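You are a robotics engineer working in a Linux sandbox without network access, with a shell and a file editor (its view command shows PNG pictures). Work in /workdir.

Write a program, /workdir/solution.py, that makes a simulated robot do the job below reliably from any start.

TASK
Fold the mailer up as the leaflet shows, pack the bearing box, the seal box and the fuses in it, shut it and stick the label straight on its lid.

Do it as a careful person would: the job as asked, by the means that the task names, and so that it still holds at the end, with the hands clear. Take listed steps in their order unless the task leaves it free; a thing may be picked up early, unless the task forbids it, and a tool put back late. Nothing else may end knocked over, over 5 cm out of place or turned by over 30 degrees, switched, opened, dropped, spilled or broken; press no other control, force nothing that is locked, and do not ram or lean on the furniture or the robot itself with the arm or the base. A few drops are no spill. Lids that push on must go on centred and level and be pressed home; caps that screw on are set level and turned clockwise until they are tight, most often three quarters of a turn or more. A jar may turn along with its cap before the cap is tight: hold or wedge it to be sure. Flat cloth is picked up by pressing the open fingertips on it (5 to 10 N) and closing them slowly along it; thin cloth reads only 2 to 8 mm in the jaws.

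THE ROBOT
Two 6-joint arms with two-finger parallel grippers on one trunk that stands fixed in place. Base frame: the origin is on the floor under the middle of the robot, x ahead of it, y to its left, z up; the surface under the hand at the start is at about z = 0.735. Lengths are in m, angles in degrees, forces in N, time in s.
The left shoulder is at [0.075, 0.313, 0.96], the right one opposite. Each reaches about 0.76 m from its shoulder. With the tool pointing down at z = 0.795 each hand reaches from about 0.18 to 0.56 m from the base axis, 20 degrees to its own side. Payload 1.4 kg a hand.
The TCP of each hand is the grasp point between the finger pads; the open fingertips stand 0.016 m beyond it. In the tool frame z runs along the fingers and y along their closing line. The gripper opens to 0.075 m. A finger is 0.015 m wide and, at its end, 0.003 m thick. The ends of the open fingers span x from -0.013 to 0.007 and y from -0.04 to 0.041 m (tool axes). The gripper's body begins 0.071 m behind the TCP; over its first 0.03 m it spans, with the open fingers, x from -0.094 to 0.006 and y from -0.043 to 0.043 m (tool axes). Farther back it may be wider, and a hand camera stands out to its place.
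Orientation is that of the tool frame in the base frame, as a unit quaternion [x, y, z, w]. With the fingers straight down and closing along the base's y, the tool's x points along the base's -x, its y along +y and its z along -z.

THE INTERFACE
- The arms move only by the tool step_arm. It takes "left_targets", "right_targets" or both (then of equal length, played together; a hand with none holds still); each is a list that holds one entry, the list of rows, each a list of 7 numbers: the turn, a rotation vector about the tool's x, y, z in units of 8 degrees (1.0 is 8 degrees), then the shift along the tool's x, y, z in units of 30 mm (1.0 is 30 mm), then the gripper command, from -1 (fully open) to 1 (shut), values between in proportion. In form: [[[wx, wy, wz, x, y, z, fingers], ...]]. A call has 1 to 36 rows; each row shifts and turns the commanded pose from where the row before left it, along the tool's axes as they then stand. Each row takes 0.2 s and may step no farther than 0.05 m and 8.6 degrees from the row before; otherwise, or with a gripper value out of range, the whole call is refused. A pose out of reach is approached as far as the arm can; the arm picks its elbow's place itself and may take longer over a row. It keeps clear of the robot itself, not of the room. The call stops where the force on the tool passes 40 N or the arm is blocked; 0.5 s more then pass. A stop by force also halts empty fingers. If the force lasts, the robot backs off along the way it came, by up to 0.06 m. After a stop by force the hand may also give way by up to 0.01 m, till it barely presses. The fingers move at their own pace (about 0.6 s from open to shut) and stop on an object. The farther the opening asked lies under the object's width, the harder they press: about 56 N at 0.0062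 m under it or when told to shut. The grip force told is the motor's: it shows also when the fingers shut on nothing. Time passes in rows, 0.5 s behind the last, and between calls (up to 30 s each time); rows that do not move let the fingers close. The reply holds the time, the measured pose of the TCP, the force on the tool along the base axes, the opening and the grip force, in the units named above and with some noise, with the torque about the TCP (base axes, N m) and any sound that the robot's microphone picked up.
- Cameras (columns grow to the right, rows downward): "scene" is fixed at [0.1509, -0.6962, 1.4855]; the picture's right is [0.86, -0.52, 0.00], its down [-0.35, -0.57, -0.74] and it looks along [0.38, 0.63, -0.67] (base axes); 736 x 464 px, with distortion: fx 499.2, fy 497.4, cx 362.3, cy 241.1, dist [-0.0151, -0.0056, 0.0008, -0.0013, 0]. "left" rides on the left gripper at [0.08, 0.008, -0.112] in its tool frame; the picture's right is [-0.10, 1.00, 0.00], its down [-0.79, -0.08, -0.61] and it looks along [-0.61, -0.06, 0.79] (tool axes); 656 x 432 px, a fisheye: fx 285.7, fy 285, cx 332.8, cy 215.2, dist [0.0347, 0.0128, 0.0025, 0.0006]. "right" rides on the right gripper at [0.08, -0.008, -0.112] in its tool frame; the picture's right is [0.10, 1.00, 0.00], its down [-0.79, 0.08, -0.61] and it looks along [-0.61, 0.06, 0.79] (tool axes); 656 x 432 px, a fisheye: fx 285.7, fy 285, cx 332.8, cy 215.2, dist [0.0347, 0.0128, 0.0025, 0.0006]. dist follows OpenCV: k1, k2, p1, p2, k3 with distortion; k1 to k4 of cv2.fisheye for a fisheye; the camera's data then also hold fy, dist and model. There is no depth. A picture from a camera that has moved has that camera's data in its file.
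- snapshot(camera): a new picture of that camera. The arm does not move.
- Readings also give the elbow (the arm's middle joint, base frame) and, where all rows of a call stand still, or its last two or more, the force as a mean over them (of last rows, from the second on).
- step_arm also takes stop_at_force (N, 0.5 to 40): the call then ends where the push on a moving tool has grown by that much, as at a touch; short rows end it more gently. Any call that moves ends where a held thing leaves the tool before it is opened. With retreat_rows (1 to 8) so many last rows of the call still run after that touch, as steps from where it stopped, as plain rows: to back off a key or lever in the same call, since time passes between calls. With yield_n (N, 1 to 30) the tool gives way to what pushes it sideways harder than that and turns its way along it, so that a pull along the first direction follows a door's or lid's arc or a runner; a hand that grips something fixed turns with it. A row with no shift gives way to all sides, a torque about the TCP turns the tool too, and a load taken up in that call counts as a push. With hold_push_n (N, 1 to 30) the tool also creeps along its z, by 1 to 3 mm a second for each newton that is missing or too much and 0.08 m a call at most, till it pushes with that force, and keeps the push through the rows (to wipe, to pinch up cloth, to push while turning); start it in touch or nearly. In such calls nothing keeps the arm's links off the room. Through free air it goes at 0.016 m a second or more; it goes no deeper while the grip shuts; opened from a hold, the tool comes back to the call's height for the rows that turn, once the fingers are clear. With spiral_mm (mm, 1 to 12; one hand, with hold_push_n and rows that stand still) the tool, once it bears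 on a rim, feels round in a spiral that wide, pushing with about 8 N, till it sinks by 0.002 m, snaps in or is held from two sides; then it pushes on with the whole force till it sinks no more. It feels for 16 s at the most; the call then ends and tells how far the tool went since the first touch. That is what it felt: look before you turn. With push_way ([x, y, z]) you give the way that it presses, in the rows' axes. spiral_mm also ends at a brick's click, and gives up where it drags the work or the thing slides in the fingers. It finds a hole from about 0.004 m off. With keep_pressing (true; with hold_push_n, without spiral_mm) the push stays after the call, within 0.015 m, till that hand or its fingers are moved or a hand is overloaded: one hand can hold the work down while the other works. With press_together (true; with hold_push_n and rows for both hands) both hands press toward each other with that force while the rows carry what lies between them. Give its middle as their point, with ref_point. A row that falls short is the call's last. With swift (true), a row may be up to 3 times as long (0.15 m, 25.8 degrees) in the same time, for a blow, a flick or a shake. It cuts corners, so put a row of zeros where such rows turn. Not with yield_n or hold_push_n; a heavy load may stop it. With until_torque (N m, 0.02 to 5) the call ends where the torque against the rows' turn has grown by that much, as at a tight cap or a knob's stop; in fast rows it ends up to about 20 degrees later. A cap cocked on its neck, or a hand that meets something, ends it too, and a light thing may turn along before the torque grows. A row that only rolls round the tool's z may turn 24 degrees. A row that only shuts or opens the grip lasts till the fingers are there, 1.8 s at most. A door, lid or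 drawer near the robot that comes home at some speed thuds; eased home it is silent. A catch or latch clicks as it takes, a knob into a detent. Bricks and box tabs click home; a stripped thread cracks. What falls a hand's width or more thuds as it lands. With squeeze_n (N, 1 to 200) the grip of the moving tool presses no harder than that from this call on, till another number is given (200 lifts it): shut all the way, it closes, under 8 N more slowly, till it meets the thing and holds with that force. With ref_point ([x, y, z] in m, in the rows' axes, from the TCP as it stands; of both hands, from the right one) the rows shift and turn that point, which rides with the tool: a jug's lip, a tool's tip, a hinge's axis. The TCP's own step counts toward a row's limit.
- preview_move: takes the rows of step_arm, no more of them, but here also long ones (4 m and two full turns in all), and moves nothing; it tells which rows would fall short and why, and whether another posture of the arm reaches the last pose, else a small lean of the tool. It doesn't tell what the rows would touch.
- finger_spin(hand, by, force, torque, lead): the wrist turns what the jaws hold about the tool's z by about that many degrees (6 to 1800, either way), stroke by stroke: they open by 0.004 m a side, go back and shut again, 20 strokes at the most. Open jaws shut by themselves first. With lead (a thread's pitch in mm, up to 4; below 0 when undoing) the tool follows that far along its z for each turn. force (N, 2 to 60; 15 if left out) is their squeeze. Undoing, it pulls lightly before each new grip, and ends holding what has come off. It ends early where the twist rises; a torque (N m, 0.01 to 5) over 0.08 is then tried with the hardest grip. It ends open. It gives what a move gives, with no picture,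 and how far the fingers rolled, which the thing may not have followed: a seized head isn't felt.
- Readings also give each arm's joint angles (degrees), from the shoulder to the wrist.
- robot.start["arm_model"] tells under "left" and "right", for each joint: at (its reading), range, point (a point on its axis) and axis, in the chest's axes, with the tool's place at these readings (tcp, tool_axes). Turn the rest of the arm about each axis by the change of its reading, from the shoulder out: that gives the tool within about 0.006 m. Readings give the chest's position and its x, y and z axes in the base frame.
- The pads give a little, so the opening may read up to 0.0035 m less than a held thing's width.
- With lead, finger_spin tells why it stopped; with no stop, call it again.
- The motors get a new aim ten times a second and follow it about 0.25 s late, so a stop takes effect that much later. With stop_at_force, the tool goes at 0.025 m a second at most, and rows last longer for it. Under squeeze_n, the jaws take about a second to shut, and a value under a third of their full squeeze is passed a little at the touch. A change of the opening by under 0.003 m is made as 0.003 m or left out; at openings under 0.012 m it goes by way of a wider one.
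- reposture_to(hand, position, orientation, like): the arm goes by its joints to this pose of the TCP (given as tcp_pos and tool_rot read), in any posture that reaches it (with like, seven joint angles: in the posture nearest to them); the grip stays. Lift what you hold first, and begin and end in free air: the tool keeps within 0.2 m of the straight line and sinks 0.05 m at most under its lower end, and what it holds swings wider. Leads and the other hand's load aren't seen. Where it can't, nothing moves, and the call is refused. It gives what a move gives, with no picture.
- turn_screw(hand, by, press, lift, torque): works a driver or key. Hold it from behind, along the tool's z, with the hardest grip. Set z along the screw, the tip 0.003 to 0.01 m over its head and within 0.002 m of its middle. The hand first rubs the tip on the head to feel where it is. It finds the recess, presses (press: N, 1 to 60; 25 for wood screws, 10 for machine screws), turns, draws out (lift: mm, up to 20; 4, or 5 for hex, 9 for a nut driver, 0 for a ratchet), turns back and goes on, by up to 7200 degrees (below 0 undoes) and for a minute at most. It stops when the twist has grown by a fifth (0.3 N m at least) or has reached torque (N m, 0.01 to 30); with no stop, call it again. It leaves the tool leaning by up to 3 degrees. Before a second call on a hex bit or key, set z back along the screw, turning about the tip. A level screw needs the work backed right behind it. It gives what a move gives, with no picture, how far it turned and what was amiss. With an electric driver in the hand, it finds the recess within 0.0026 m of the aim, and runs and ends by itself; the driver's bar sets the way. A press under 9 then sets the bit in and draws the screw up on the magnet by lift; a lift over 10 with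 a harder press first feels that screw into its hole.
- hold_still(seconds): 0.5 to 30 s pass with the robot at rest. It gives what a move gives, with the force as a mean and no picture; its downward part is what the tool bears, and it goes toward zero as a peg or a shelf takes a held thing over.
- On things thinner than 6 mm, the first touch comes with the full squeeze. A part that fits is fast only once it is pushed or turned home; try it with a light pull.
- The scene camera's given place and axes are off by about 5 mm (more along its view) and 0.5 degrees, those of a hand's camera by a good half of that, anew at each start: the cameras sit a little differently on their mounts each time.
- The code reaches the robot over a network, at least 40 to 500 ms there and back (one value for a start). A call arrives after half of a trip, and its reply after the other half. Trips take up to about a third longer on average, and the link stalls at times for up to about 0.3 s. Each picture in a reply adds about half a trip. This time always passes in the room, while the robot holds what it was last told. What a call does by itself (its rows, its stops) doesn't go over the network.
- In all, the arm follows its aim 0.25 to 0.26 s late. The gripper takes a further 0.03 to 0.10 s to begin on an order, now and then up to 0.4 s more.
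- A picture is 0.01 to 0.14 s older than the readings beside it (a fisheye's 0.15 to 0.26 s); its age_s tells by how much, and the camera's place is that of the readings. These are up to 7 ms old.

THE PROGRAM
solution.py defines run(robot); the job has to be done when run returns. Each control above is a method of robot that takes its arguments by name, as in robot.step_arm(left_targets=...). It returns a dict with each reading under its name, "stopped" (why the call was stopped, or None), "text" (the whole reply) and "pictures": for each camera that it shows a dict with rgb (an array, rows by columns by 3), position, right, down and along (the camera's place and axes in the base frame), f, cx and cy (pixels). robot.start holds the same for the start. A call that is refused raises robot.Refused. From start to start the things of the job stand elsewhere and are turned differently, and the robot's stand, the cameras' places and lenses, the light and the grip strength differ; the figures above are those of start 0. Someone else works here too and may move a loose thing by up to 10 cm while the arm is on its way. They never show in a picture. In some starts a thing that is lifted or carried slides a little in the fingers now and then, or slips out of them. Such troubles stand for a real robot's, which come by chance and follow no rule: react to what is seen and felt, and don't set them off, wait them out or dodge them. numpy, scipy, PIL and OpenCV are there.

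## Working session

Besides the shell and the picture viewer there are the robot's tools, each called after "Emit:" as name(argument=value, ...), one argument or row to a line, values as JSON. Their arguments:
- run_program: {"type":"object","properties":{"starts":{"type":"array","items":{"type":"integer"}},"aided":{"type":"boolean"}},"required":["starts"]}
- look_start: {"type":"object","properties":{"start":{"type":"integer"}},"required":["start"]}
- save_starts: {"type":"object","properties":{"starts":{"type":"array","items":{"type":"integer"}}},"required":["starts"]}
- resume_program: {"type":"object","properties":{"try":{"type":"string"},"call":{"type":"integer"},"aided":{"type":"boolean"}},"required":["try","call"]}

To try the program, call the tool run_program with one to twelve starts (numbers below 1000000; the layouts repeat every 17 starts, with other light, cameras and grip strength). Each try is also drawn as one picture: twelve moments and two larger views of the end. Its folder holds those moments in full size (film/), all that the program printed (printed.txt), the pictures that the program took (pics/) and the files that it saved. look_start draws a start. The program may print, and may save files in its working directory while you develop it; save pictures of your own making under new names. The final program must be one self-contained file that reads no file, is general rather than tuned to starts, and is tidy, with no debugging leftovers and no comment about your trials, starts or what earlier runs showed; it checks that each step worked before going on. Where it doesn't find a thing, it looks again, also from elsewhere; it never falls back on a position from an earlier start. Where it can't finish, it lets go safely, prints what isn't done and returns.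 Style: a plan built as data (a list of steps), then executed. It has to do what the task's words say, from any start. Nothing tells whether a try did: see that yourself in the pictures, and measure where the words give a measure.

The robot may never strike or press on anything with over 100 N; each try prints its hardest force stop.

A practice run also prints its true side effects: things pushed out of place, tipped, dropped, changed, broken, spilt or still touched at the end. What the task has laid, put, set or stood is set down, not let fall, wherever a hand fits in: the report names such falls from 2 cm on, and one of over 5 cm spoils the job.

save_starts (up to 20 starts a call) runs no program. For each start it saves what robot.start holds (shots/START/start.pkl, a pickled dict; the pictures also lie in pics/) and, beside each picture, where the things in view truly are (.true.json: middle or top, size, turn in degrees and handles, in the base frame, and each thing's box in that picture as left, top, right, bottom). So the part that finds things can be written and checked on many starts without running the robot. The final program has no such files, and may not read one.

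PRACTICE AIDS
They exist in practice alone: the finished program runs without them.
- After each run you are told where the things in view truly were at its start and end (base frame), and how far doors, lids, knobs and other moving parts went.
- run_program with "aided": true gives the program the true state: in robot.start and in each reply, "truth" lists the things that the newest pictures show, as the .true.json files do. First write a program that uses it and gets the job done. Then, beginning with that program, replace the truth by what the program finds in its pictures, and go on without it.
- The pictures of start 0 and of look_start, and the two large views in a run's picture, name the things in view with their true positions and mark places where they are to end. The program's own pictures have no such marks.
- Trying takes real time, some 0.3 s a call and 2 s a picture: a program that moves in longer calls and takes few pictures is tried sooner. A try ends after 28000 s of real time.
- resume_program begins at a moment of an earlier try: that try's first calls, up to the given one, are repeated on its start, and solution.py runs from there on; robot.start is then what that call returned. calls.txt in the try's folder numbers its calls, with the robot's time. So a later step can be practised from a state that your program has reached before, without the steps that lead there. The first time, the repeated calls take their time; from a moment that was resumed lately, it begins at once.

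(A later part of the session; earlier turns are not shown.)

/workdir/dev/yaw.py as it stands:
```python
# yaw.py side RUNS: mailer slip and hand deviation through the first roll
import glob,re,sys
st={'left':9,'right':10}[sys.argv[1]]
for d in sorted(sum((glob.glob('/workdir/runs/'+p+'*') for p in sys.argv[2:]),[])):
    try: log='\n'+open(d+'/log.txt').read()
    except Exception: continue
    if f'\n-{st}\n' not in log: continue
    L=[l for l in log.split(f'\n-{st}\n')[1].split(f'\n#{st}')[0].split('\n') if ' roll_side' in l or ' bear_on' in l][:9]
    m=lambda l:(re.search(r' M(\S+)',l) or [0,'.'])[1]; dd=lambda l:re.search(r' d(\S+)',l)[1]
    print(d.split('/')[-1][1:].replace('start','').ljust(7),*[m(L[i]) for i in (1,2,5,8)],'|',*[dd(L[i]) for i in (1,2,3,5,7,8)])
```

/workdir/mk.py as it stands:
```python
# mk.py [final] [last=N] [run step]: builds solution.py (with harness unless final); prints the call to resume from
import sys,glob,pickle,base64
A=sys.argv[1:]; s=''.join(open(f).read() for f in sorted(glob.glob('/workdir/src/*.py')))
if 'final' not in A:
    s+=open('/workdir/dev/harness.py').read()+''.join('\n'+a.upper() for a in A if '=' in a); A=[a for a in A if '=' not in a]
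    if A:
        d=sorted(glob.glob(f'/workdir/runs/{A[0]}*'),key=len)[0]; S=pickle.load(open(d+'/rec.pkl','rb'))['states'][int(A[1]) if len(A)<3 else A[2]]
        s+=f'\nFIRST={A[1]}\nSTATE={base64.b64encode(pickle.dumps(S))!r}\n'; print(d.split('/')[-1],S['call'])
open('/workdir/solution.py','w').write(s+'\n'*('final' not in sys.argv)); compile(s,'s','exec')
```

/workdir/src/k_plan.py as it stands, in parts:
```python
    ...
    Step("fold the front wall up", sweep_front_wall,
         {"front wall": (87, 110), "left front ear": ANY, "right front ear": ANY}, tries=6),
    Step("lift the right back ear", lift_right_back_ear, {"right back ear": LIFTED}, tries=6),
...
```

Emit:
resume_program(
  try="091_start206",
  call=108,
  aided=true,
)

```text
start 206: the program ran to its end; ended at 912 s after 259 calls; force stops 0; side effects: none; picture: runs/094_start206/film.png
truly, at the start (base frame, m): mailer middle [0.222, -0.179, 0.736], turned -77.0 degrees; bearing box middle [0.447, 0.289, 0.753], turned 157.0 degrees; mailer inside top [0.226, -0.178, 0.738], turned -77.0 degrees; seal box middle [0.398, 0.219, 0.758], turned 146.0 degrees; fuses middle [0.349, 0.148, 0.755], turned 156.0 degrees; label middle [0.309, -0.473, 0.81], turned -59.0 degrees; spares board middle [0.398, 0.219, 0.739], turned 153.0 degrees; mailer right back ear middle [0.33, -0.272, 0.736], turned to 0.0 degrees (shut 90.0, open 0.0); mailer left lid wing middle [0.365, -0.04, 0.736], turned to 0.0 degrees (shut 90.0, open 0.0); mailer back wall middle [0.306, -0.16, 0.736], turned to -0.0 degrees (shut 90.0, open 0.0); mailer left back ear middle [0.278, -0.048, 0.736], turned to 0.0 degrees (shut 90.0, open 0.0); mailer right lid wing middle [0.411, -0.241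, 0.736], turned to 0.0 degrees (shut 90.0, open 0.0); mailer lid middle [0.387, -0.141, 0.736], turned to -0.0 degrees (shut 90.0, open 0.0); mailer right outer wall middle [0.25, -0.298, 0.736], turned to -0.0 degrees (shut 90.0, open 0.0); mailer left inner wall middle [0.18, 0.003, 0.736], turned to 0.0 degrees (shut 90.0, open 0.0); mailer right wall top middle [0.257, -0.33, 0.736], turned to 0.0 degrees (shut 90.0, open 0.0)
truly, at the end (base frame, m): mailer middle [0.401, -0.127, 0.736], turned -109.0 degrees; bearing box middle [0.447, 0.289, 0.753], turned 157.0 degrees; mailer inside top [0.405, -0.128, 0.738], turned -109.0 degrees; seal box middle [0.398, 0.219, 0.758], turned 146.0 degrees; fuses middle [0.349, 0.148, 0.755], turned 156.0 degrees; label middle [0.309, -0.473, 0.81], turned -59.0 degrees; label feeder middle [0.345, -0.451, 0.772], turned -59.0 degrees; mailer right lid wing middle [0.421, -0.243, 0.85], turned to 0.2 degrees (shut 90.0, open 0.0); spares board middle [0.398, 0.219, 0.739], turned 153.0 degrees; mailer right inner wall middle [0.341, -0.303, 0.748], turned to 0.8 degrees (shut 90.0, open 0.0); mailer right wall top middle [0.352, -0.273, 0.744], turned to 1.1 degrees (shut 90.0, open 0.0); mailer left wall top middle [0.431, -0.042, 0.795], turned to 81.0 degrees (shut 90.0, open 0.0); mailer left lid wing middle [0.488, -0.048, 0.85], turned to -1.2 degrees (shut 90.0, open 0.0); mailer left front ear middle [0.4, -0.032, 0.764], turned to 89.5 degrees (shut 90.0, open 0.0); mailer right back ear middle [0.401, -0.227, 0.764], turned to 78.3 degrees (shut 90.0, open 0.0); mailer right outer wall middle [0.362, -0.243, 0.74], turned to 6.7 degrees (shut 90.0, open 0.0)
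truly, parts that move: mailer right back ear turns from 90 (shut) to 0 (open) degrees: 0 at the start, -0.1 to 158.2 on the way, 78.3 at the end; mailer left lid wing turns from 90 (shut) to 0 (open) degrees: 0 at the start, -6.1 to 0.3 on the way, -1.2 at the end; mailer back wall turns from 90 (shut) to 0 (open) degrees: -0 at the start, -0 to 92.3 on the way, 90.8 at the end; mailer left back ear turns from 90 (shut) to 0 (open) degrees: 0 at the start, 0 to 163.2 on the way, 89.5 at the end; mailer right lid wing turns from 90 (shut) to 0 (open) degrees: 0 at the start, 0 to 0.3 on the way, 0.2 at the end; mailer lid turns from 90 (shut) to 0 (open) degrees: -0 at the start, -1.2 to 0.1 on the way, -1.2 at the end; mailer right outer wall turns from 90 (shut) to 0 (open) degrees: -0 at the start, -0 to 39 on the way, 6.7 at the end; mailer left inner wall turns from 90 (shut) to 0 (open) degrees: 0 at the start, 0 to 100.4 on the way, 98.2 at the end
reached all cpu 35
```

```bash
cd /workdir; python dev/walls.py 094; python dev/yaw.py left 094; ./lga 094; ./lg 094_start206 1 | grep sweep | sed 's/ l[0-9].*sweep_front_wall//; s/lfe=[^ ]*//' | cut -c1-90 | tail -17
```

```text
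94_206  sw 89 fw 85.2 (86) 89.4 - - | bw 40.6 (40) 92.2 92.3 - - | ears 88 85 top 100 tries 1
94_206  . . . -4,0,2 | 1,-2,2 -1,-2,5 -1,-5,6 1,-5,-12 -2,-2,-4 -1,-2,-2
== 094_start206
#1 fw=89 lfe=-19 rfe=-19 #2 rbe=16 #3 rbe=83 #4 bw=42 lbe=86 #5 lfe=91 #6 rfe=81 #7 row=16 #8 low=15 gl[347] row=1(17) >>[359] !CLICKS #9 low=90 
  [155] r-18,-46,31 d1,-1,-2 F6,0,-7 w40.1 M8,-1,4 fw=138(18)
  [156] r-17,-46,29 d0,-1,-2 F7,-1,-8 w40.5 M8,-1,4  fw=141(18) rfe=-12(1)
  [157] r-15,-46,28 d0,-1,-1 F7,0,-11 w40.5 M8,-1,4  fw=143(18) rfe=-18(1)
  [159] r-72,-44,84 d-1,1,1 F0,0,-0 w39.8 M8,-1,5  fw=85(18) rfe=-7(1)
  [181] r-74,-45,44 d0,0,0 F0,0,-1 w40.1 sweep_front_wall
  [182] r-59,-45,44 d0,0,-2 F1,-1,2 w40.1
  [183] r-51,-45,44 d-3,0,-1 F1,0,1 w40.1 fw=100(85)
  [184] r-44,-46,42 d-5,-1,-0 F2,0,-1 w40.1 fw=110(85)
  [185] r-39,-45,39 d-6,0,-1 F2,0,-0 w40.1 fw=119(85)
  [186] r-33,-45,36 d-7,0,-1 F2,0,-1 w40.1 fw=129(85)
  [187] r-25,-46,34 d-2,-1,-2 F5,0,-5 w40.5 fw=139(85)
  [188] r-21,-47,33 d0,-2,-2 F5,0,-7 w40.5  fw=142(85) rfe=-16(-8)
  [189] r-20,-47,31 d-1,-2,-2 F6,0,-9 w40.5  fw=143(85) rfe=-19(-8)
  [190] r-19,-48,30 d-2,-3,-1 F7,0,-11 w40.5  fw=145(85) rfe=-24(-8)
  [191] r-18,-48,28 d-3,-3,-1 F8,1,-14 w40.8  fw=148(85) rfe=-29(-8)
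  [192] r-18,-48,28 d-3,-3,-1 F8,1,-16 w40.5  fw=148(85) rfe=-34(-8)
  [194] r-73,-45,83 d-1,0,-0 F0,0,-0 w40.1  rfe=-19(-8)
```

```bash
cd /workdir; sed -i 's/{"front wall": (87, 110),/{"front wall": (86.5, 110),/' src/k_plan.py
grep -n '.\{121,\}' src/*.py; cp -r src tmp/src_095; python mk.py
```

```text
(no output)
```

Emit:
run_program(
  starts=[209,210,211,212,213,214,215,216,221,222],
  aided=true,
)

```text
start 209: the program ran to its end; ended at 1334 s after 543 calls; force stops 0; side effects: none; picture: runs/095_start209/film.png
truly, at the start (base frame, m): mailer middle [0.444, -0.109, 0.736], turned -116.0 degrees; bearing box middle [0.471, 0.217, 0.753], turned -2.0 degrees; mailer inside top [0.448, -0.111, 0.738], turned -116.0 degrees; seal box middle [0.491, 0.3, 0.758], turned -13.0 degrees; fuses middle [0.512, 0.384, 0.755], turned -3.0 degrees; label middle [0.482, -0.345, 0.81], turned -122.0 degrees; mailer front wall middle [0.367, -0.072, 0.736], turned to 0.0 degrees (shut 90.0, open 0.0); mailer right front ear middle [0.318, -0.175, 0.736], turned to -0.0 degrees (shut 90.0, open 0.0); mailer right outer wall middle [0.39, -0.219, 0.736], turned to -0.0 degrees (shut 90.0, open 0.0); mailer right wall top middle [0.376, -0.248, 0.736], turned to 0.0 degrees (shut 90.0, open 0.0); mailer left front ear middle [0.418, 0.031, 0.736], turned to -0.0 degrees (shut 90.0, open 0.0); mailer right inner wall middle [0.362, -0.277, 0.736], turned to 0.0 degrees (shut 90.0, open 0.0); spares board middle [0.491, 0.3, 0.739], turned -6.0 degrees; mailer left inner wall middle [0.526, 0.059, 0.736], turned to 0.0 degrees (shut 90.0, open 0.0); mailer right back ear middle [0.469, -0.249, 0.736], turned to 0.0 degrees (shut 90.0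, open 0.0); mailer back wall middle [0.521, -0.146, 0.736], turned to -0.0 degrees (shut 90.0, open 0.0)
truly, at the end (base frame, m): label middle [0.412, -0.042, 0.794], turned -80.0 degrees; label feeder middle [0.518, -0.368, 0.772], turned -122.0 degrees; spares board middle [0.491, 0.3, 0.739], turned -6.0 degrees; mailer left wall top middle [0.398, 0.043, 0.795], turned to 82.7 degrees (shut 90.0, open 0.0); mailer right wall top middle [0.429, -0.135, 0.795], turned to 84.0 degrees (shut 90.0, open 0.0); mailer left outer wall middle [0.398, 0.046, 0.766], turned to 89.6 degrees (shut 90.0, open 0.0); mailer right outer wall middle [0.429, -0.138, 0.766], turned to 89.5 degrees (shut 90.0, open 0.0); mailer left inner wall middle [0.399, 0.039, 0.767], turned to 96.6 degrees (shut 90.0, open 0.0); mailer right inner wall middle [0.428, -0.131, 0.767], turned to 95.3 degrees (shut 90.0, open 0.0); mailer right lid wing middle [0.427, -0.125, 0.771], turned to 93.4 degrees (shut 90.0, open 0.0); mailer lid middle [0.414, -0.046, 0.792], turned to 91.3 degrees (shut 90.0, open 0.0); mailer front wall middle [0.357, -0.056, 0.765], turned to 89.3 degrees (shut 90.0, open 0.0); mailer tuck flap middle [0.36, -0.055, 0.764], turned to 88.3 degrees (shut 90.0, open 0.0); mailer back wall middle [0.469, -0.036, 0.766], turned to 91.1 degrees (shut 90.0, open 0.0)
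truly, parts that move: mailer front wall turns from 90 (shut) to 0 (open) degrees: 0 at the start, 0 to 150.6 on the way, 89.3 at the end; mailer right front ear turns from 90 (shut) to 0 (open) degrees: -0 at the start, -42.9 to 156.7 on the way, 89.5 at the end; mailer right outer wall turns from 90 (shut) to 0 (open) degrees: -0 at the start, -0 to 90.4 on the way, 89.5 at the end; mailer right wall top turns from 90 (shut) to 0 (open) degrees: 0 at the start, 0 to 99.2 on the way, 84 at the end; mailer left front ear turns from 90 (shut) to 0 (open) degrees: -0 at the start, -42.9 to 165 on the way, 89.5 at the end; mailer right inner wall turns from 90 (shut) to 0 (open) degrees: 0 at the start, 0 to 99.9 on the way, 95.3 at the end; mailer left inner wall turns from 90 (shut) to 0 (open) degrees: 0 at the start, 0 to 109.2 on the way, 96.6 at the end; mailer right back ear turns from 90 (shut) to 0 (open) degrees: 0 at the start, 0 to 156.8 on the way, 89.5 at the end
reached all cpu 83

start 210: the program ran to its end; ended at 1231 s after 570 calls; force stops 0; side effects: none; picture: runs/095_start210/film.png
truly, at the start (base frame, m): mailer middle [0.439, -0.142, 0.736], turned -107.0 degrees; bearing box middle [0.41, 0.249, 0.753], turned -31.0 degrees; mailer inside top [0.443, -0.144, 0.738], turned -107.0 degrees; seal box middle [0.469, 0.312, 0.758], turned -42.0 degrees; fuses middle [0.527, 0.375, 0.755], turned -32.0 degrees; label middle [0.41, -0.443, 0.81], turned -107.0 degrees; mailer front wall middle [0.357, -0.118, 0.736], turned to 0.0 degrees (shut 90.0, open 0.0); mailer right front ear middle [0.325, -0.228, 0.736], turned to -0.0 degrees (shut 90.0, open 0.0); mailer left front ear middle [0.391, -0.008, 0.736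], turned to -0.0 degrees (shut 90.0, open 0.0); mailer right outer wall middle [0.404, -0.26, 0.736], turned to -0.0 degrees (shut 90.0, open 0.0); mailer left outer wall middle [0.474, -0.025, 0.736], turned to -0.0 degrees (shut 90.0, open 0.0); mailer right wall top middle [0.394, -0.291, 0.736], turned to 0.0 degrees (shut 90.0, open 0.0); mailer left wall top middle [0.483, 0.006, 0.736], turned to 0.0 degrees (shut 90.0, open 0.0); mailer back wall middle [0.521, -0.167, 0.736], turned to -0.0 degrees (shut 90.0, open 0.0); mailer right inner wall middle [0.385, -0.321, 0.736], turned to 0.0 degrees (shut 90.0, open 0.0); mailer left inner wall middle [0.493, 0.036, 0.736], turned to 0.0 degrees (shut 90.0, open 0.0)
truly, at the end (base frame, m): label middle [0.4, -0.051, 0.794], turned -85.0 degrees; label feeder middle [0.452, -0.455, 0.772], turned -107.0 degrees; mailer left wall top middle [0.388, 0.04, 0.795], turned to 82.2 degrees (shut 90.0, open 0.0); mailer right wall top middle [0.406, -0.14, 0.795], turned to 81.5 degrees (shut 90.0, open 0.0); spares board middle [0.469, 0.312, 0.739], turned -35.0 degrees; mailer left outer wall middle [0.388, 0.043, 0.766], turned to 89.6 degrees (shut 90.0, open 0.0); mailer right outer wall middle [0.406, -0.143, 0.766], turned to 89.6 degrees (shut 90.0, open 0.0); mailer left inner wall middle [0.388, 0.036, 0.767], turned to 97.0 degrees (shut 90.0, open 0.0); mailer right inner wall middle [0.405, -0.136, 0.767], turned to 97.7 degrees (shut 90.0, open 0.0); mailer lid middle [0.397, -0.05, 0.792], turned to 91.4 degrees (shut 90.0, open 0.0); mailer front wall middle [0.34, -0.056, 0.765], turned to 89.4 degrees (shut 90.0, open 0.0); mailer tuck flap middle [0.343, -0.055, 0.764], turned to 88.1 degrees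 (shut 90.0, open 0.0)
truly, parts that move: mailer front wall turns from 90 (shut) to 0 (open) degrees: 0 at the start, 0 to 154.2 on the way, 89.4 at the end; mailer right front ear turns from 90 (shut) to 0 (open) degrees: -0 at the start, -55.7 to 156.8 on the way, 89.5 at the end; mailer left front ear turns from 90 (shut) to 0 (open) degrees: -0 at the start, -55.7 to 167.9 on the way, 89.5 at the end; mailer right outer wall turns from 90 (shut) to 0 (open) degrees: -0 at the start, -0 to 90.4 on the way, 89.6 at the end; mailer left outer wall turns from 90 (shut) to 0 (open) degrees: -0 at the start, -0 to 90.4 on the way, 89.6 at the end; mailer right wall top turns from 90 (shut) to 0 (open) degrees: 0 at the start, 0 to 98.9 on the way, 81.5 at the end; mailer left wall top turns from 90 (shut) to 0 (open) degrees: 0 at the start, 0 to 99.7 on the way, 82.2 at the end; mailer back wall turns from 90 (shut) to 0 (open) degrees: -0 at the start, -0 to 91.5 on the way, 91 at the end
reached all cpu 82

start 211: the program ran to its end; ended at 1389 s after 620 calls; force stops 0; side effects: none; picture: runs/095_start211/film.png
truly, at the start (base frame, m): mailer middle [0.343, 0.021, 0.736], turned -64.0 degrees; bearing box middle [0.547, 0.353, 0.753], turned 85.0 degrees; mailer inside top [0.347, 0.023, 0.738], turned -64.0 degrees; seal box middle [0.465, 0.378, 0.758], turned 74.0 degrees; fuses middle [0.383, 0.402, 0.755], turned 84.0 degrees; label middle [0.422, -0.311, 0.81], turned -98.0 degrees; mailer front wall middle [0.266, -0.016, 0.736], turned to 0.0 degrees (shut 90.0, open 0.0); mailer left back ear middle [0.368, 0.162, 0.736], turned to 0.0 degrees (shut 90.0, open 0.0); mailer left inner wall middle [0.261, 0.189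, 0.736], turned to 0.0 degrees (shut 90.0, open 0.0); spares board middle [0.465, 0.378, 0.739], turned 81.0 degrees; mailer left lid wing middle [0.45, 0.189, 0.736], turned to 0.0 degrees (shut 90.0, open 0.0); mailer left wall top middle [0.275, 0.16, 0.736], turned to 0.0 degrees (shut 90.0, open 0.0); mailer right front ear middle [0.318, -0.119, 0.736], turned to -0.0 degrees (shut 90.0, open 0.0); mailer left front ear middle [0.217, 0.087, 0.736], turned to -0.0 degrees (shut 90.0, open 0.0); mailer left outer wall middle [0.289, 0.131, 0.736], turned to -0.0 degrees (shut 90.0, open 0.0); mailer right outer wall middle [0.397, -0.088, 0.736], turned to -0.0 degrees (shut 90.0, open 0.0)
truly, at the end (base frame, m): label middle [0.402, -0.037, 0.794], turned -83.0 degrees; label feeder middle [0.465, -0.317, 0.772], turned -98.0 degrees; mailer right wall top middle [0.411, -0.126, 0.795], turned to 81.7 degrees (shut 90.0, open 0.0); mailer left wall top middle [0.389, 0.053, 0.795], turned to 84.4 degrees (shut 90.0, open 0.0); mailer right outer wall middle [0.411, -0.129, 0.766], turned to 89.6 degrees (shut 90.0, open 0.0); mailer left outer wall middle [0.388, 0.057, 0.766], turned to 89.5 degrees (shut 90.0, open 0.0); mailer right inner wall middle [0.41, -0.122, 0.767], turned to 97.5 degrees (shut 90.0, open 0.0); mailer left inner wall middle [0.389, 0.05, 0.767], turned to 94.9 degrees (shut 90.0, open 0.0); mailer left lid wing middle [0.39, 0.044, 0.771], turned to 94.0 degrees (shut 90.0, open 0.0); spares board middle [0.465, 0.378, 0.739], turned 81.0 degrees; mailer lid middle [0.4, -0.036, 0.792], turned to 91.3 degrees (shut 90.0, open 0.0); mailer front wall middle [0.343, -0.043, 0.765], turned to 89.4 degrees (shut 90.0, open 0.0);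 mailer tuck flap middle [0.346, -0.043, 0.764], turned to 88.2 degrees (shut 90.0, open 0.0); mailer back wall middle [0.455, -0.029, 0.766], turned to 91.1 degrees (shut 90.0, open 0.0); mailer leaflet middle [0.742, 0.002, 0.868], turned -108.0 degrees
truly, parts that move: mailer front wall turns from 90 (shut) to 0 (open) degrees: 0 at the start, 0 to 159 on the way, 89.4 at the end; mailer left back ear turns from 90 (shut) to 0 (open) degrees: 0 at the start, 0 to 165.7 on the way, 89.5 at the end; mailer left inner wall turns from 90 (shut) to 0 (open) degrees: 0 at the start, 0 to 99.8 on the way, 94.9 at the end; mailer left lid wing turns from 90 (shut) to 0 (open) degrees: 0 at the start, -4 to 172 on the way, 94 at the end; mailer left wall top turns from 90 (shut) to 0 (open) degrees: 0 at the start, 0 to 98.5 on the way, 84.4 at the end; mailer right front ear turns from 90 (shut) to 0 (open) degrees: -0 at the start, -72 to 157 on the way, 89.5 at the end; mailer left front ear turns from 90 (shut) to 0 (open) degrees: -0 at the start, -72 to 166.8 on the way, 89.5 at the end; mailer left outer wall turns from 90 (shut) to 0 (open) degrees: -0 at the start, -0 to 90.4 on the way, 89.5 at the end
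reached all cpu 93

start 212: the program ran to its end; ended at 1306 s after 582 calls; force stops 0; side effects: none; picture: runs/095_start212/film.png
truly, at the start (base frame, m): mailer middle [0.331, -0.167, 0.736], turned -107.0 degrees; bearing box middle [0.31, 0.315, 0.753], turned -121.0 degrees; mailer inside top [0.335, -0.169, 0.738], turned -107.0 degrees; seal box middle [0.373, 0.257, 0.758], turned -132.0 degrees; fuses middle [0.436, 0.199, 0.755], turned -122.0 degrees; label middle [0.37, -0.475, 0.81], turned -72.0 degrees; mailer back wall middle [0.413, -0.193, 0.736], turned to -0.0 degrees (shut 90.0, open 0.0); mailer front wall middle [0.249, -0.142, 0.736], turned to 0.0 degrees (shut 90.0, open 0.0); mailer right outer wall middle [0.294, -0.284, 0.736], turned to -0.0 degrees (shut 90.0, open 0.0); mailer right back ear middle [0.377, -0.302, 0.736], turned to 0.0 degrees (shut 90.0, open 0.0); mailer left outer wall middle [0.367, -0.051, 0.736], turned to -0.0 degrees (shut 90.0, open 0.0); mailer left back ear middle [0.445, -0.083, 0.736], turned to 0.0 degrees (shut 90.0, open 0.0); mailer lid middle [0.493, -0.218, 0.736], turned to -0.0 degrees (shut 90.0, open 0.0); mailer right wall top middle [0.285, -0.315, 0.736], turned to 0.0 degrees (shut 90.0, open 0.0); mailer right front ear middle [0.216, -0.252, 0.736], turned to -0.0 degrees (shut 90.0, open 0.0); mailer left front ear middle [0.285, -0.033, 0.736], turned to -0.0 degrees (shut 90.0, open 0.0)
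truly, at the end (base frame, m): label middle [0.391, -0.052, 0.794], turned -90.0 degrees; spares board middle [0.373, 0.257, 0.739], turned -125.0 degrees; label feeder middle [0.41, -0.462, 0.772], turned -72.0 degrees; mailer right wall top middle [0.393, -0.141, 0.795], turned to 82.7 degrees (shut 90.0, open 0.0); mailer left wall top middle [0.391, 0.039, 0.795], turned to 81.7 degrees (shut 90.0, open 0.0); mailer right outer wall middle [0.393, -0.145, 0.766], turned to 89.6 degrees (shut 90.0, open 0.0); mailer left outer wall middle [0.391, 0.043, 0.766], turned to 89.6 degrees (shut 90.0, open 0.0); mailer right inner wall middle [0.393, -0.137, 0.767], turned to 96.6 degrees (shut 90.0, open 0.0); mailer left inner wall middle [0.391, 0.035, 0.767], turned to 97.6 degrees (shut 90.0, open 0.0); mailer left lid wing middle [0.392, 0.03, 0.771], turned to 93.6 degrees (shut 90.0, open 0.0); mailer lid middle [0.393, -0.051, 0.792], turned to 91.2 degrees (shut 90.0, open 0.0); mailer front wall middle [0.335, -0.051, 0.765], turned to 89.2 degrees (shut 90.0, open 0.0); mailer tuck flap middle [0.338, -0.051, 0.764], turned to 88.4 degrees (shut 90.0, open 0.0); mailer back wall middle [0.448, -0.051, 0.766], turned to 91.2 degrees (shut 90.0, open 0.0); mailer leaflet middle [0.739, -0.1, 0.868], turned -89.0 degrees
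truly, parts that move: mailer back wall turns from 90 (shut) to 0 (open) degrees: -0 at the start, -0 to 91.9 on the way, 91.2 at the end; mailer front wall turns from 90 (shut) to 0 (open) degrees: 0 at the start, 0 to 148.8 on the way, 89.2 at the end; mailer right outer wall turns from 90 (shut) to 0 (open) degrees: -0 at the start, -0 to 90.4 on the way, 89.6 at the end; mailer right back ear turns from 90 (shut) to 0 (open) degrees: 0 at the start, 0 to 156.4 on the way, 89.5 at the end; mailer left outer wall turns from 90 (shut) to 0 (open) degrees: -0 at the start, -0 to 90.4 on the way, 89.6 at the end; mailer left back ear turns from 90 (shut) to 0 (open) degrees: 0 at the start, 0 to 165.5 on the way, 89.5 at the end; mailer lid turns from 90 (shut) to 0 (open) degrees: -0 at the start, -4.3 to 91.5 on the way, 91.2 at the end; mailer right wall top turns from 90 (shut) to 0 (open) degrees: 0 at the start, 0 to 99.2 on the way, 82.7 at the end
reached all cpu 83

start 213: the program ran to its end; ended at 1686 s after 632 calls; force stops 0; side effects: none; picture: runs/095_start213/film.png
truly, at the start (base frame, m): mailer middle [0.339, -0.245, 0.736], turned -114.0 degrees; bearing box middle [0.48, 0.079, 0.753], turned -15.0 degrees; mailer inside top [0.343, -0.247, 0.738], turned -114.0 degrees; seal box middle [0.519, 0.156, 0.758], turned -26.0 degrees; fuses middle [0.558, 0.232, 0.755], turned -16.0 degrees; label middle [0.373, -0.547, 0.81], turned -118.0 degrees; mailer front wall middle [0.261, -0.211, 0.736], turned to 0.0 degrees (shut 90.0, open 0.0); mailer left outer wall middle [0.388, -0.133, 0.736], turned to -0.0 degrees (shut 90.0, open 0.0); mailer back wall middle [0.418, -0.279, 0.736], turned to -0.0 degrees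 (shut 90.0, open 0.0); mailer left front ear middle [0.308, -0.106, 0.736], turned to -0.0 degrees (shut 90.0, open 0.0); mailer left wall top middle [0.401, -0.103, 0.736], turned to 0.0 degrees (shut 90.0, open 0.0); mailer left back ear middle [0.462, -0.174, 0.736], turned to 0.0 degrees (shut 90.0, open 0.0); mailer right outer wall middle [0.29, -0.357, 0.736], turned to -0.0 degrees (shut 90.0, open 0.0); mailer right front ear middle [0.216, -0.316, 0.736], turned to -0.0 degrees (shut 90.0, open 0.0); mailer left inner wall middle [0.414, -0.074, 0.736], turned to 0.0 degrees (shut 90.0, open 0.0); mailer right back ear middle [0.37, -0.384, 0.736], turned to 0.0 degrees (shut 90.0, open 0.0)
truly, at the end (base frame, m): label middle [0.431, -0.092, 0.794], turned -90.0 degrees; mailer left wall top middle [0.432, -0.001, 0.795], turned to 84.2 degrees (shut 90.0, open 0.0); spares board middle [0.519, 0.156, 0.739], turned -19.0 degrees; mailer right wall top middle [0.435, -0.182, 0.795], turned to 82.1 degrees (shut 90.0, open 0.0); mailer left outer wall middle [0.432, 0.002, 0.766], turned to 89.5 degrees (shut 90.0, open 0.0); mailer left inner wall middle [0.432, -0.005, 0.767], turned to 95.1 degrees (shut 90.0, open 0.0); mailer right outer wall middle [0.435, -0.185, 0.766], turned to 89.6 degrees (shut 90.0, open 0.0); mailer right inner wall middle [0.435, -0.178, 0.767], turned to 97.1 degrees (shut 90.0, open 0.0); label feeder middle [0.41, -0.567, 0.772], turned -118.0 degrees; mailer lid middle [0.434, -0.092, 0.792], turned to 91.4 degrees (shut 90.0, open 0.0); mailer front wall middle [0.377, -0.092, 0.765], turned to 89.4 degrees (shut 90.0, open 0.0)
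truly, parts that move: mailer front wall turns from 90 (shut) to 0 (open) degrees: 0 at the start, 0 to 152 on the way, 89.4 at the end; mailer left outer wall turns from 90 (shut) to 0 (open) degrees: -0 at the start, -0 to 90.4 on the way, 89.5 at the end; mailer back wall turns from 90 (shut) to 0 (open) degrees: -0 at the start, -0.1 to 91.8 on the way, 91 at the end; mailer left front ear turns from 90 (shut) to 0 (open) degrees: -0 at the start, -48.6 to 165.4 on the way, 89.5 at the end; mailer left wall top turns from 90 (shut) to 0 (open) degrees: 0 at the start, 0 to 93.5 on the way, 84.2 at the end; mailer left back ear turns from 90 (shut) to 0 (open) degrees: 0 at the start, 0 to 168.8 on the way, 89.5 at the end; mailer right outer wall turns from 90 (shut) to 0 (open) degrees: -0 at the start, -0 to 90.4 on the way, 89.6 at the end; mailer right front ear turns from 90 (shut) to 0 (open) degrees: -0 at the start, -48.6 to 156 on the way, 89.5 at the end
reached all cpu 92

start 214: the program ran to its end; ended at 783 s after 346 calls; force stops 0; side effects: pk mailer on the floor; picture: runs/095_start214/film.png
truly, at the start (base frame, m): mailer middle [0.454, 0.063, 0.736], turned -85.0 degrees; bearing box middle [0.582, 0.346, 0.753], turned -51.0 degrees; mailer inside top [0.458, 0.063, 0.738], turned -85.0 degrees; seal box middle [0.659, 0.385, 0.758], turned -62.0 degrees; fuses middle [0.735, 0.425, 0.755], turned -52.0 degrees; label middle [0.533, -0.298, 0.81], turned -113.0 degrees; mailer right front ear middle [0.38, -0.059, 0.736], turned to -0.0 degrees (shut 90.0, open 0.0); mailer front wall middle [0.369, 0.055, 0.736], turned to 0.0 degrees (shut 90.0, open 0.0); mailer right outer wall middle [0.465, -0.059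, 0.736], turned to -0.0 degrees (shut 90.0, open 0.0); mailer right wall top middle [0.468, -0.092, 0.736], turned to 0.0 degrees (shut 90.0, open 0.0); mailer right inner wall middle [0.471, -0.123, 0.736], turned to 0.0 degrees (shut 90.0, open 0.0); mailer left front ear middle [0.36, 0.17, 0.736], turned to -0.0 degrees (shut 90.0, open 0.0); mailer right back ear middle [0.548, -0.044, 0.736], turned to 0.0 degrees (shut 90.0, open 0.0); mailer left outer wall middle [0.443, 0.185, 0.736], turned to -0.0 degrees (shut 90.0, open 0.0); mailer back wall middle [0.539, 0.07, 0.736], turned to -0.0 degrees (shut 90.0, open 0.0); mailer left wall top middle [0.44, 0.217, 0.736], turned to 0.0 degrees (shut 90.0, open 0.0)
truly, at the end (base frame, m): mailer middle [0.49, -0.221, 0.04], turned 69.0 degrees; bearing box middle [0.582, 0.346, 0.753], turned -51.0 degrees; seal box middle [0.659, 0.385, 0.758], turned -62.0 degrees; fuses middle [0.735, 0.425, 0.755], turned -52.0 degrees; label middle [0.533, -0.298, 0.81], turned -113.0 degrees; label feeder middle [0.573, -0.314, 0.772], turned -113.0 degrees; spares board middle [0.659, 0.385, 0.739], turned -55.0 degrees
truly, parts that move: mailer right front ear turns from 90 (shut) to 0 (open) degrees: -0 at the start, -1.3 to 157.2 on the way, 32.2 at the end; mailer front wall turns from 90 (shut) to 0 (open) degrees: 0 at the start, -0.2 to 117.4 on the way, 88.1 at the end; mailer right outer wall turns from 90 (shut) to 0 (open) degrees: -0 at the start, -0 to 0.8 on the way, 0.8 at the end; mailer right wall top turns from 90 (shut) to 0 (open) degrees: 0 at the start, 0 to 0.4 on the way, 0.4 at the end; mailer right inner wall turns from 90 (shut) to 0 (open) degrees: 0 at the start, 0 to 0 on the way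, -0 at the end; mailer left front ear turns from 90 (shut) to 0 (open) degrees: -0 at the start, -1.4 to 161.6 on the way, 87.1 at the end; mailer right back ear turns from 90 (shut) to 0 (open) degrees: 0 at the start, 0 to 154.1 on the way, 79.9 at the end; mailer left outer wall turns from 90 (shut) to 0 (open) degrees: -0 at the start, -0.1 to 0.8 on the way, -0 at the end
reached 7 cpu 88

start 215: the program ran to its end; ended at 1516 s after 578 calls; force stops 0; side effects: none; picture: runs/095_start215/film.png
truly, at the start (base frame, m): mailer middle [0.468, -0.093, 0.736], turned -69.0 degrees; bearing box middle [0.54, 0.306, 0.753], turned -159.0 degrees; mailer inside top [0.472, -0.092, 0.738], turned -69.0 degrees; seal box middle [0.554, 0.221, 0.758], turned -170.0 degrees; fuses middle [0.568, 0.136, 0.755], turned -160.0 degrees; label middle [0.407, -0.498, 0.81], turned -78.0 degrees; mailer front wall middle [0.389, -0.123, 0.736], turned to 0.0 degrees (shut 90.0, open 0.0); mailer left front ear middle [0.349, -0.016, 0.736], turned to -0.0 degrees (shut 90.0, open 0.0); mailer right front ear middle [0.43, -0.23, 0.736], turned to -0.0 degrees (shut 90.0, open 0.0); mailer left outer wall middle [0.425, 0.021, 0.736], turned to -0.0 degrees (shut 90.0, open 0.0); mailer right outer wall middle [0.512, -0.208, 0.736], turned to -0.0 degrees (shut 90.0, open 0.0); mailer left wall top middle [0.414, 0.052, 0.736], turned to 0.0 degrees (shut 90.0, open 0.0); mailer right wall top middle [0.523, -0.238, 0.736], turned to 0.0 degrees (shut 90.0, open 0.0); mailer left inner wall middle [0.403, 0.081, 0.736], turned to 0.0 degrees (shut 90.0, open 0.0); mailer back wall middle [0.549, -0.063, 0.736], turned to -0.0 degrees (shut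 90.0, open 0.0); mailer right inner wall middle [0.534, -0.268, 0.736], turned to 0.0 degrees (shut 90.0, open 0.0)
truly, at the end (base frame, m): label middle [0.413, -0.048, 0.794], turned -84.0 degrees; mailer right wall top middle [0.422, -0.139, 0.795], turned to 81.5 degrees (shut 90.0, open 0.0); mailer left wall top middle [0.402, 0.04, 0.795], turned to 82.2 degrees (shut 90.0, open 0.0); label feeder middle [0.449, -0.489, 0.772], turned -78.0 degrees; mailer right outer wall middle [0.422, -0.142, 0.766], turned to 89.6 degrees (shut 90.0, open 0.0); mailer left outer wall middle [0.401, 0.044, 0.766], turned to 89.6 degrees (shut 90.0, open 0.0); mailer right inner wall middle [0.421, -0.135, 0.767], turned to 97.7 degrees (shut 90.0, open 0.0); mailer left inner wall middle [0.402, 0.037, 0.767], turned to 97.1 degrees (shut 90.0, open 0.0); spares board middle [0.554, 0.221, 0.739], turned -163.0 degrees; mailer lid middle [0.412, -0.049, 0.792], turned to 91.3 degrees (shut 90.0, open 0.0); mailer front wall middle [0.355, -0.056, 0.765], turned to 89.3 degrees (shut 90.0, open 0.0); mailer tuck flap middle [0.358, -0.055, 0.764], turned to 88.2 degrees (shut 90.0, open 0.0)
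truly, parts that move: mailer front wall turns from 90 (shut) to 0 (open) degrees: 0 at the start, 0 to 154.3 on the way, 89.3 at the end; mailer left front ear turns from 90 (shut) to 0 (open) degrees: -0 at the start, -56.1 to 166.9 on the way, 89.5 at the end; mailer right front ear turns from 90 (shut) to 0 (open) degrees: -0 at the start, -56.1 to 154.8 on the way, 89.5 at the end; mailer left outer wall turns from 90 (shut) to 0 (open) degrees: -0 at the start, -0 to 90.4 on the way, 89.6 at the end; mailer right outer wall turns from 90 (shut) to 0 (open) degrees: -0 at the start, -0 to 90.4 on the way, 89.6 at the end; mailer left wall top turns from 90 (shut) to 0 (open) degrees: 0 at the start, -0.1 to 99.1 on the way, 82.2 at the end; mailer right wall top turns from 90 (shut) to 0 (open) degrees: 0 at the start, 0 to 100 on the way, 81.5 at the end; mailer left inner wall turns from 90 (shut) to 0 (open) degrees: 0 at the start, 0 to 99.8 on the way, 97.1 at the end
reached all cpu 86

start 216: the program ran to its end; ended at 1231 s after 541 calls; force stops 0; side effects: none; picture: runs/095_start216/film.png
truly, at the start (base frame, m): mailer middle [0.391, -0.077, 0.736], turned -119.0 degrees; bearing box middle [0.249, 0.307, 0.753], turned -106.0 degrees; mailer inside top [0.394, -0.079, 0.738], turned -119.0 degrees; seal box middle [0.324, 0.267, 0.758], turned -117.0 degrees; fuses middle [0.4, 0.226, 0.755], turned -107.0 degrees; label middle [0.316, -0.449, 0.81], turned -84.0 degrees; mailer left front ear middle [0.372, 0.064, 0.736], turned to -0.0 degrees (shut 90.0, open 0.0); spares board middle [0.324, 0.267, 0.739], turned -110.0 degrees; mailer front wall middle [0.316, -0.036, 0.736], turned to 0.0 degrees (shut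 90.0, open 0.0); mailer left wall top middle [0.466, 0.059, 0.736], turned to 0.0 degrees (shut 90.0, open 0.0); mailer left outer wall middle [0.45, 0.03, 0.736], turned to -0.0 degrees (shut 90.0, open 0.0); mailer left inner wall middle [0.481, 0.087, 0.736], turned to 0.0 degrees (shut 90.0, open 0.0); mailer right front ear middle [0.262, -0.137, 0.736], turned to -0.0 degrees (shut 90.0, open 0.0); mailer right outer wall middle [0.332, -0.184, 0.736], turned to -0.0 degrees (shut 90.0, open 0.0); mailer right wall top middle [0.316, -0.213, 0.736], turned to 0.0 degrees (shut 90.0, open 0.0); mailer right inner wall middle [0.301, -0.24, 0.736], turned to 0.0 degrees (shut 90.0, open 0.0)
truly, at the end (base frame, m): label middle [0.406, -0.059, 0.794], turned -81.0 degrees; label feeder middle [0.358, -0.445, 0.772], turned -84.0 degrees; spares board middle [0.324, 0.267, 0.739], turned -110.0 degrees; mailer left wall top middle [0.389, 0.031, 0.795], turned to 82.7 degrees (shut 90.0, open 0.0); mailer right wall top middle [0.42, -0.147, 0.795], turned to 82.3 degrees (shut 90.0, open 0.0); mailer left outer wall middle [0.389, 0.034, 0.766], turned to 89.6 degrees (shut 90.0, open 0.0); mailer right outer wall middle [0.421, -0.15, 0.766], turned to 89.6 degrees (shut 90.0, open 0.0); mailer left inner wall middle [0.39, 0.027, 0.767], turned to 96.5 degrees (shut 90.0, open 0.0); mailer right inner wall middle [0.419, -0.143, 0.767], turned to 97.0 degrees (shut 90.0, open 0.0); mailer lid middle [0.405, -0.058, 0.792], turned to 91.2 degrees (shut 90.0, open 0.0); mailer front wall middle [0.349, -0.068, 0.765], turned to 89.2 degrees (shut 90.0, open 0.0); mailer tuck flap middle [0.352, -0.067, 0.764], turned to 88.3 degrees (shut 90.0, open 0.0);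 mailer back wall middle [0.46, -0.049, 0.766], turned to 91.2 degrees (shut 90.0, open 0.0)
truly, parts that move: mailer left front ear turns from 90 (shut) to 0 (open) degrees: -0 at the start, -58.4 to 170.1 on the way, 89.5 at the end; mailer front wall turns from 90 (shut) to 0 (open) degrees: 0 at the start, 0 to 155 on the way, 89.2 at the end; mailer left wall top turns from 90 (shut) to 0 (open) degrees: 0 at the start, 0 to 99.1 on the way, 82.7 at the end; mailer left outer wall turns from 90 (shut) to 0 (open) degrees: -0 at the start, -0 to 90.4 on the way, 89.6 at the end; mailer left inner wall turns from 90 (shut) to 0 (open) degrees: 0 at the start, 0 to 98.8 on the way, 96.5 at the end; mailer right front ear turns from 90 (shut) to 0 (open) degrees: -0 at the start, -58.4 to 154.8 on the way, 89.5 at the end; mailer right outer wall turns from 90 (shut) to 0 (open) degrees: -0 at the start, -0 to 90.4 on the way, 89.6 at the end; mailer right wall top turns from 90 (shut) to 0 (open) degrees: 0 at the start, 0 to 99.5 on the way, 82.3 at the end
reached all cpu 80

start 221: the program ran to its end; ended at 1380 s after 530 calls; force stops 0; side effects: none; picture: runs/095_start221/film.png
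truly, at the start (base frame, m): mailer middle [0.364, -0.08, 0.736], turned -92.0 degrees; bearing box middle [0.63, 0.273, 0.753], turned 65.0 degrees; mailer inside top [0.368, -0.08, 0.738], turned -92.0 degrees; seal box middle [0.562, 0.324, 0.758], turned 54.0 degrees; fuses middle [0.493, 0.375, 0.755], turned 64.0 degrees; label middle [0.409, -0.417, 0.81], turned -79.0 degrees; mailer front wall middle [0.279, -0.077, 0.736], turned to 0.0 degrees (shut 90.0, open 0.0); mailer right front ear middle [0.276, -0.192, 0.736], turned to -0.0 degrees (shut 90.0, open 0.0); mailer right outer wall middle [0.36, -0.202, 0.736], turned to -0.0 degrees (shut 90.0, open 0.0); mailer right wall top middle [0.358, -0.235, 0.736], turned to 0.0 degrees (shut 90.0, open 0.0); mailer back wall middle [0.449, -0.083, 0.736], turned to -0.0 degrees (shut 90.0, open 0.0); mailer right inner wall middle [0.357, -0.267, 0.736], turned to 0.0 degrees (shut 90.0, open 0.0); mailer right back ear middle [0.444, -0.198, 0.736], turned to 0.0 degrees (shut 90.0, open 0.0); mailer left front ear middle [0.283, 0.038, 0.736], turned to -0.0 degrees (shut 90.0, open 0.0); mailer left outer wall middle [0.368, 0.042, 0.736], turned to -0.0 degrees (shut 90.0, open 0.0); mailer left wall top middle [0.369, 0.075, 0.736], turned to 0.0 degrees (shut 90.0, open 0.0)
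truly, at the end (base frame, m): label middle [0.401, -0.05, 0.794], turned -82.0 degrees; label feeder middle [0.451, -0.409, 0.772], turned -79.0 degrees; mailer left wall top middle [0.385, 0.038, 0.795], turned to 82.2 degrees (shut 90.0, open 0.0); mailer right wall top middle [0.411, -0.14, 0.795], turned to 81.4 degrees (shut 90.0, open 0.0); mailer left outer wall middle [0.384, 0.041, 0.766], turned to 89.6 degrees (shut 90.0, open 0.0); mailer right outer wall middle [0.412, -0.144, 0.766], turned to 89.6 degrees (shut 90.0, open 0.0); mailer left inner wall middle [0.385, 0.034, 0.767], turned to 97.0 degrees (shut 90.0, open 0.0); mailer right inner wall middle [0.411, -0.137, 0.767], turned to 97.8 degrees (shut 90.0, open 0.0); mailer right lid wing middle [0.41, -0.131, 0.771], turned to 94.8 degrees (shut 90.0, open 0.0); spares board middle [0.562, 0.324, 0.739], turned 61.0 degrees; mailer lid middle [0.398, -0.051, 0.792], turned to 91.4 degrees (shut 90.0, open 0.0); mailer front wall middle [0.342, -0.06, 0.765], turned to 89.4 degrees (shut 90.0, open 0.0); mailer tuck flap middle [0.345, -0.059, 0.764], turned to 88.2 degrees (shut 90.0, open 0.0); mailer back wall middle [0.453, -0.043, 0.766], turned to 91.0 degrees (shut 90.0, open 0.0)
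truly, parts that move: mailer front wall turns from 90 (shut) to 0 (open) degrees: 0 at the start, 0 to 158 on the way, 89.4 at the end; mailer right front ear turns from 90 (shut) to 0 (open) degrees: -0 at the start, -68.2 to 154.3 on the way, 89.5 at the end; mailer right outer wall turns from 90 (shut) to 0 (open) degrees: -0 at the start, -0 to 90.4 on the way, 89.6 at the end; mailer right wall top turns from 90 (shut) to 0 (open) degrees: 0 at the start, 0 to 99 on the way, 81.4 at the end; mailer back wall turns from 90 (shut) to 0 (open) degrees: -0 at the start, -0 to 91.5 on the way, 91 at the end; mailer right inner wall turns from 90 (shut) to 0 (open) degrees: 0 at the start, 0 to 98.5 on the way, 97.8 at the end; mailer right back ear turns from 90 (shut) to 0 (open) degrees: 0 at the start, 0 to 159.4 on the way, 89.5 at the end; mailer left front ear turns from 90 (shut) to 0 (open) degrees: -0 at the start, -68.2 to 167 on the way, 89.5 at the end
reached all cpu 76

start 222: the program ran to its end; ended at 1448 s after 619 calls; force stops 0; side effects: none; picture: runs/095_start222/film.png
truly, at the start (base frame, m): mailer middle [0.297, -0.127, 0.736], turned -89.0 degrees; bearing box middle [0.47, 0.338, 0.753], turned -153.0 degrees; mailer inside top [0.301, -0.127, 0.738], turned -89.0 degrees; seal box middle [0.492, 0.255, 0.758], turned -164.0 degrees; fuses middle [0.514, 0.172, 0.755], turned -154.0 degrees; label middle [0.333, -0.483, 0.81], turned -59.0 degrees; mailer back wall middle [0.382, -0.125, 0.736], turned to -0.0 degrees (shut 90.0, open 0.0); mailer right back ear middle [0.384, -0.24, 0.736], turned to 0.0 degrees (shut 90.0, open 0.0); mailer right outer wall middle [0.3, -0.25, 0.736], turned to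 -0.0 degrees (shut 90.0, open 0.0); mailer lid middle [0.466, -0.123, 0.736], turned to -0.0 degrees (shut 90.0, open 0.0); mailer right wall top middle [0.3, -0.282, 0.736], turned to 0.0 degrees (shut 90.0, open 0.0); mailer right lid wing middle [0.47, -0.226, 0.736], turned to 0.0 degrees (shut 90.0, open 0.0); mailer front wall middle [0.212, -0.129, 0.736], turned to 0.0 degrees (shut 90.0, open 0.0); mailer left back ear middle [0.378, -0.011, 0.736], turned to 0.0 degrees (shut 90.0, open 0.0); mailer right front ear middle [0.215, -0.244, 0.736], turned to -0.0 degrees (shut 90.0, open 0.0); mailer right inner wall middle [0.301, -0.314, 0.736], turned to 0.0 degrees (shut 90.0, open 0.0)
truly, at the end (base frame, m): label middle [0.387, -0.055, 0.794], turned -86.0 degrees; label feeder middle [0.369, -0.461, 0.772], turned -58.0 degrees; mailer left wall top middle [0.383, 0.038, 0.795], turned to 81.7 degrees (shut 90.0, open 0.0); spares board middle [0.492, 0.255, 0.739], turned -157.0 degrees; mailer right wall top middle [0.396, -0.142, 0.795], turned to 83.0 degrees (shut 90.0, open 0.0); mailer left outer wall middle [0.383, 0.041, 0.766], turned to 89.6 degrees (shut 90.0, open 0.0); mailer right outer wall middle [0.397, -0.145, 0.766], turned to 89.6 degrees (shut 90.0, open 0.0); mailer left inner wall middle [0.383, 0.034, 0.767], turned to 97.5 degrees (shut 90.0, open 0.0); mailer right inner wall middle [0.396, -0.138, 0.767], turned to 96.2 degrees (shut 90.0, open 0.0); mailer lid middle [0.39, -0.052, 0.792], turned to 91.4 degrees (shut 90.0, open 0.0); mailer front wall middle [0.333, -0.056, 0.765], turned to 89.3 degrees (shut 90.0, open 0.0); mailer tuck flap middle [0.336, -0.056, 0.764], turned to 88.2 degrees (shut 90.0, open 0.0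); mailer back wall middle [0.446, -0.048, 0.766], turned to 91.1 degrees (shut 90.0, open 0.0); mailer leaflet middle [0.744, -0.164, 0.868], turned -103.0 degrees
truly, parts that move: mailer back wall turns from 90 (shut) to 0 (open) degrees: -0 at the start, -0 to 92.1 on the way, 91.1 at the end; mailer right back ear turns from 90 (shut) to 0 (open) degrees: 0 at the start, -0.1 to 159.8 on the way, 89.5 at the end; mailer right outer wall turns from 90 (shut) to 0 (open) degrees: -0 at the start, -0 to 90.4 on the way, 89.6 at the end; mailer lid turns from 90 (shut) to 0 (open) degrees: -0 at the start, -4.7 to 91.5 on the way, 91.4 at the end; mailer right wall top turns from 90 (shut) to 0 (open) degrees: 0 at the start, 0 to 99 on the way, 83 at the end; mailer right lid wing turns from 90 (shut) to 0 (open) degrees: 0 at the start, 0 to 172 on the way, 93.4 at the end; mailer front wall turns from 90 (shut) to 0 (open) degrees: 0 at the start, 0 to 149.8 on the way, 89.3 at the end; mailer left back ear turns from 90 (shut) to 0 (open) degrees: 0 at the start, 0 to 164.8 on the way, 89.5 at the end
reached all cpu 94
```

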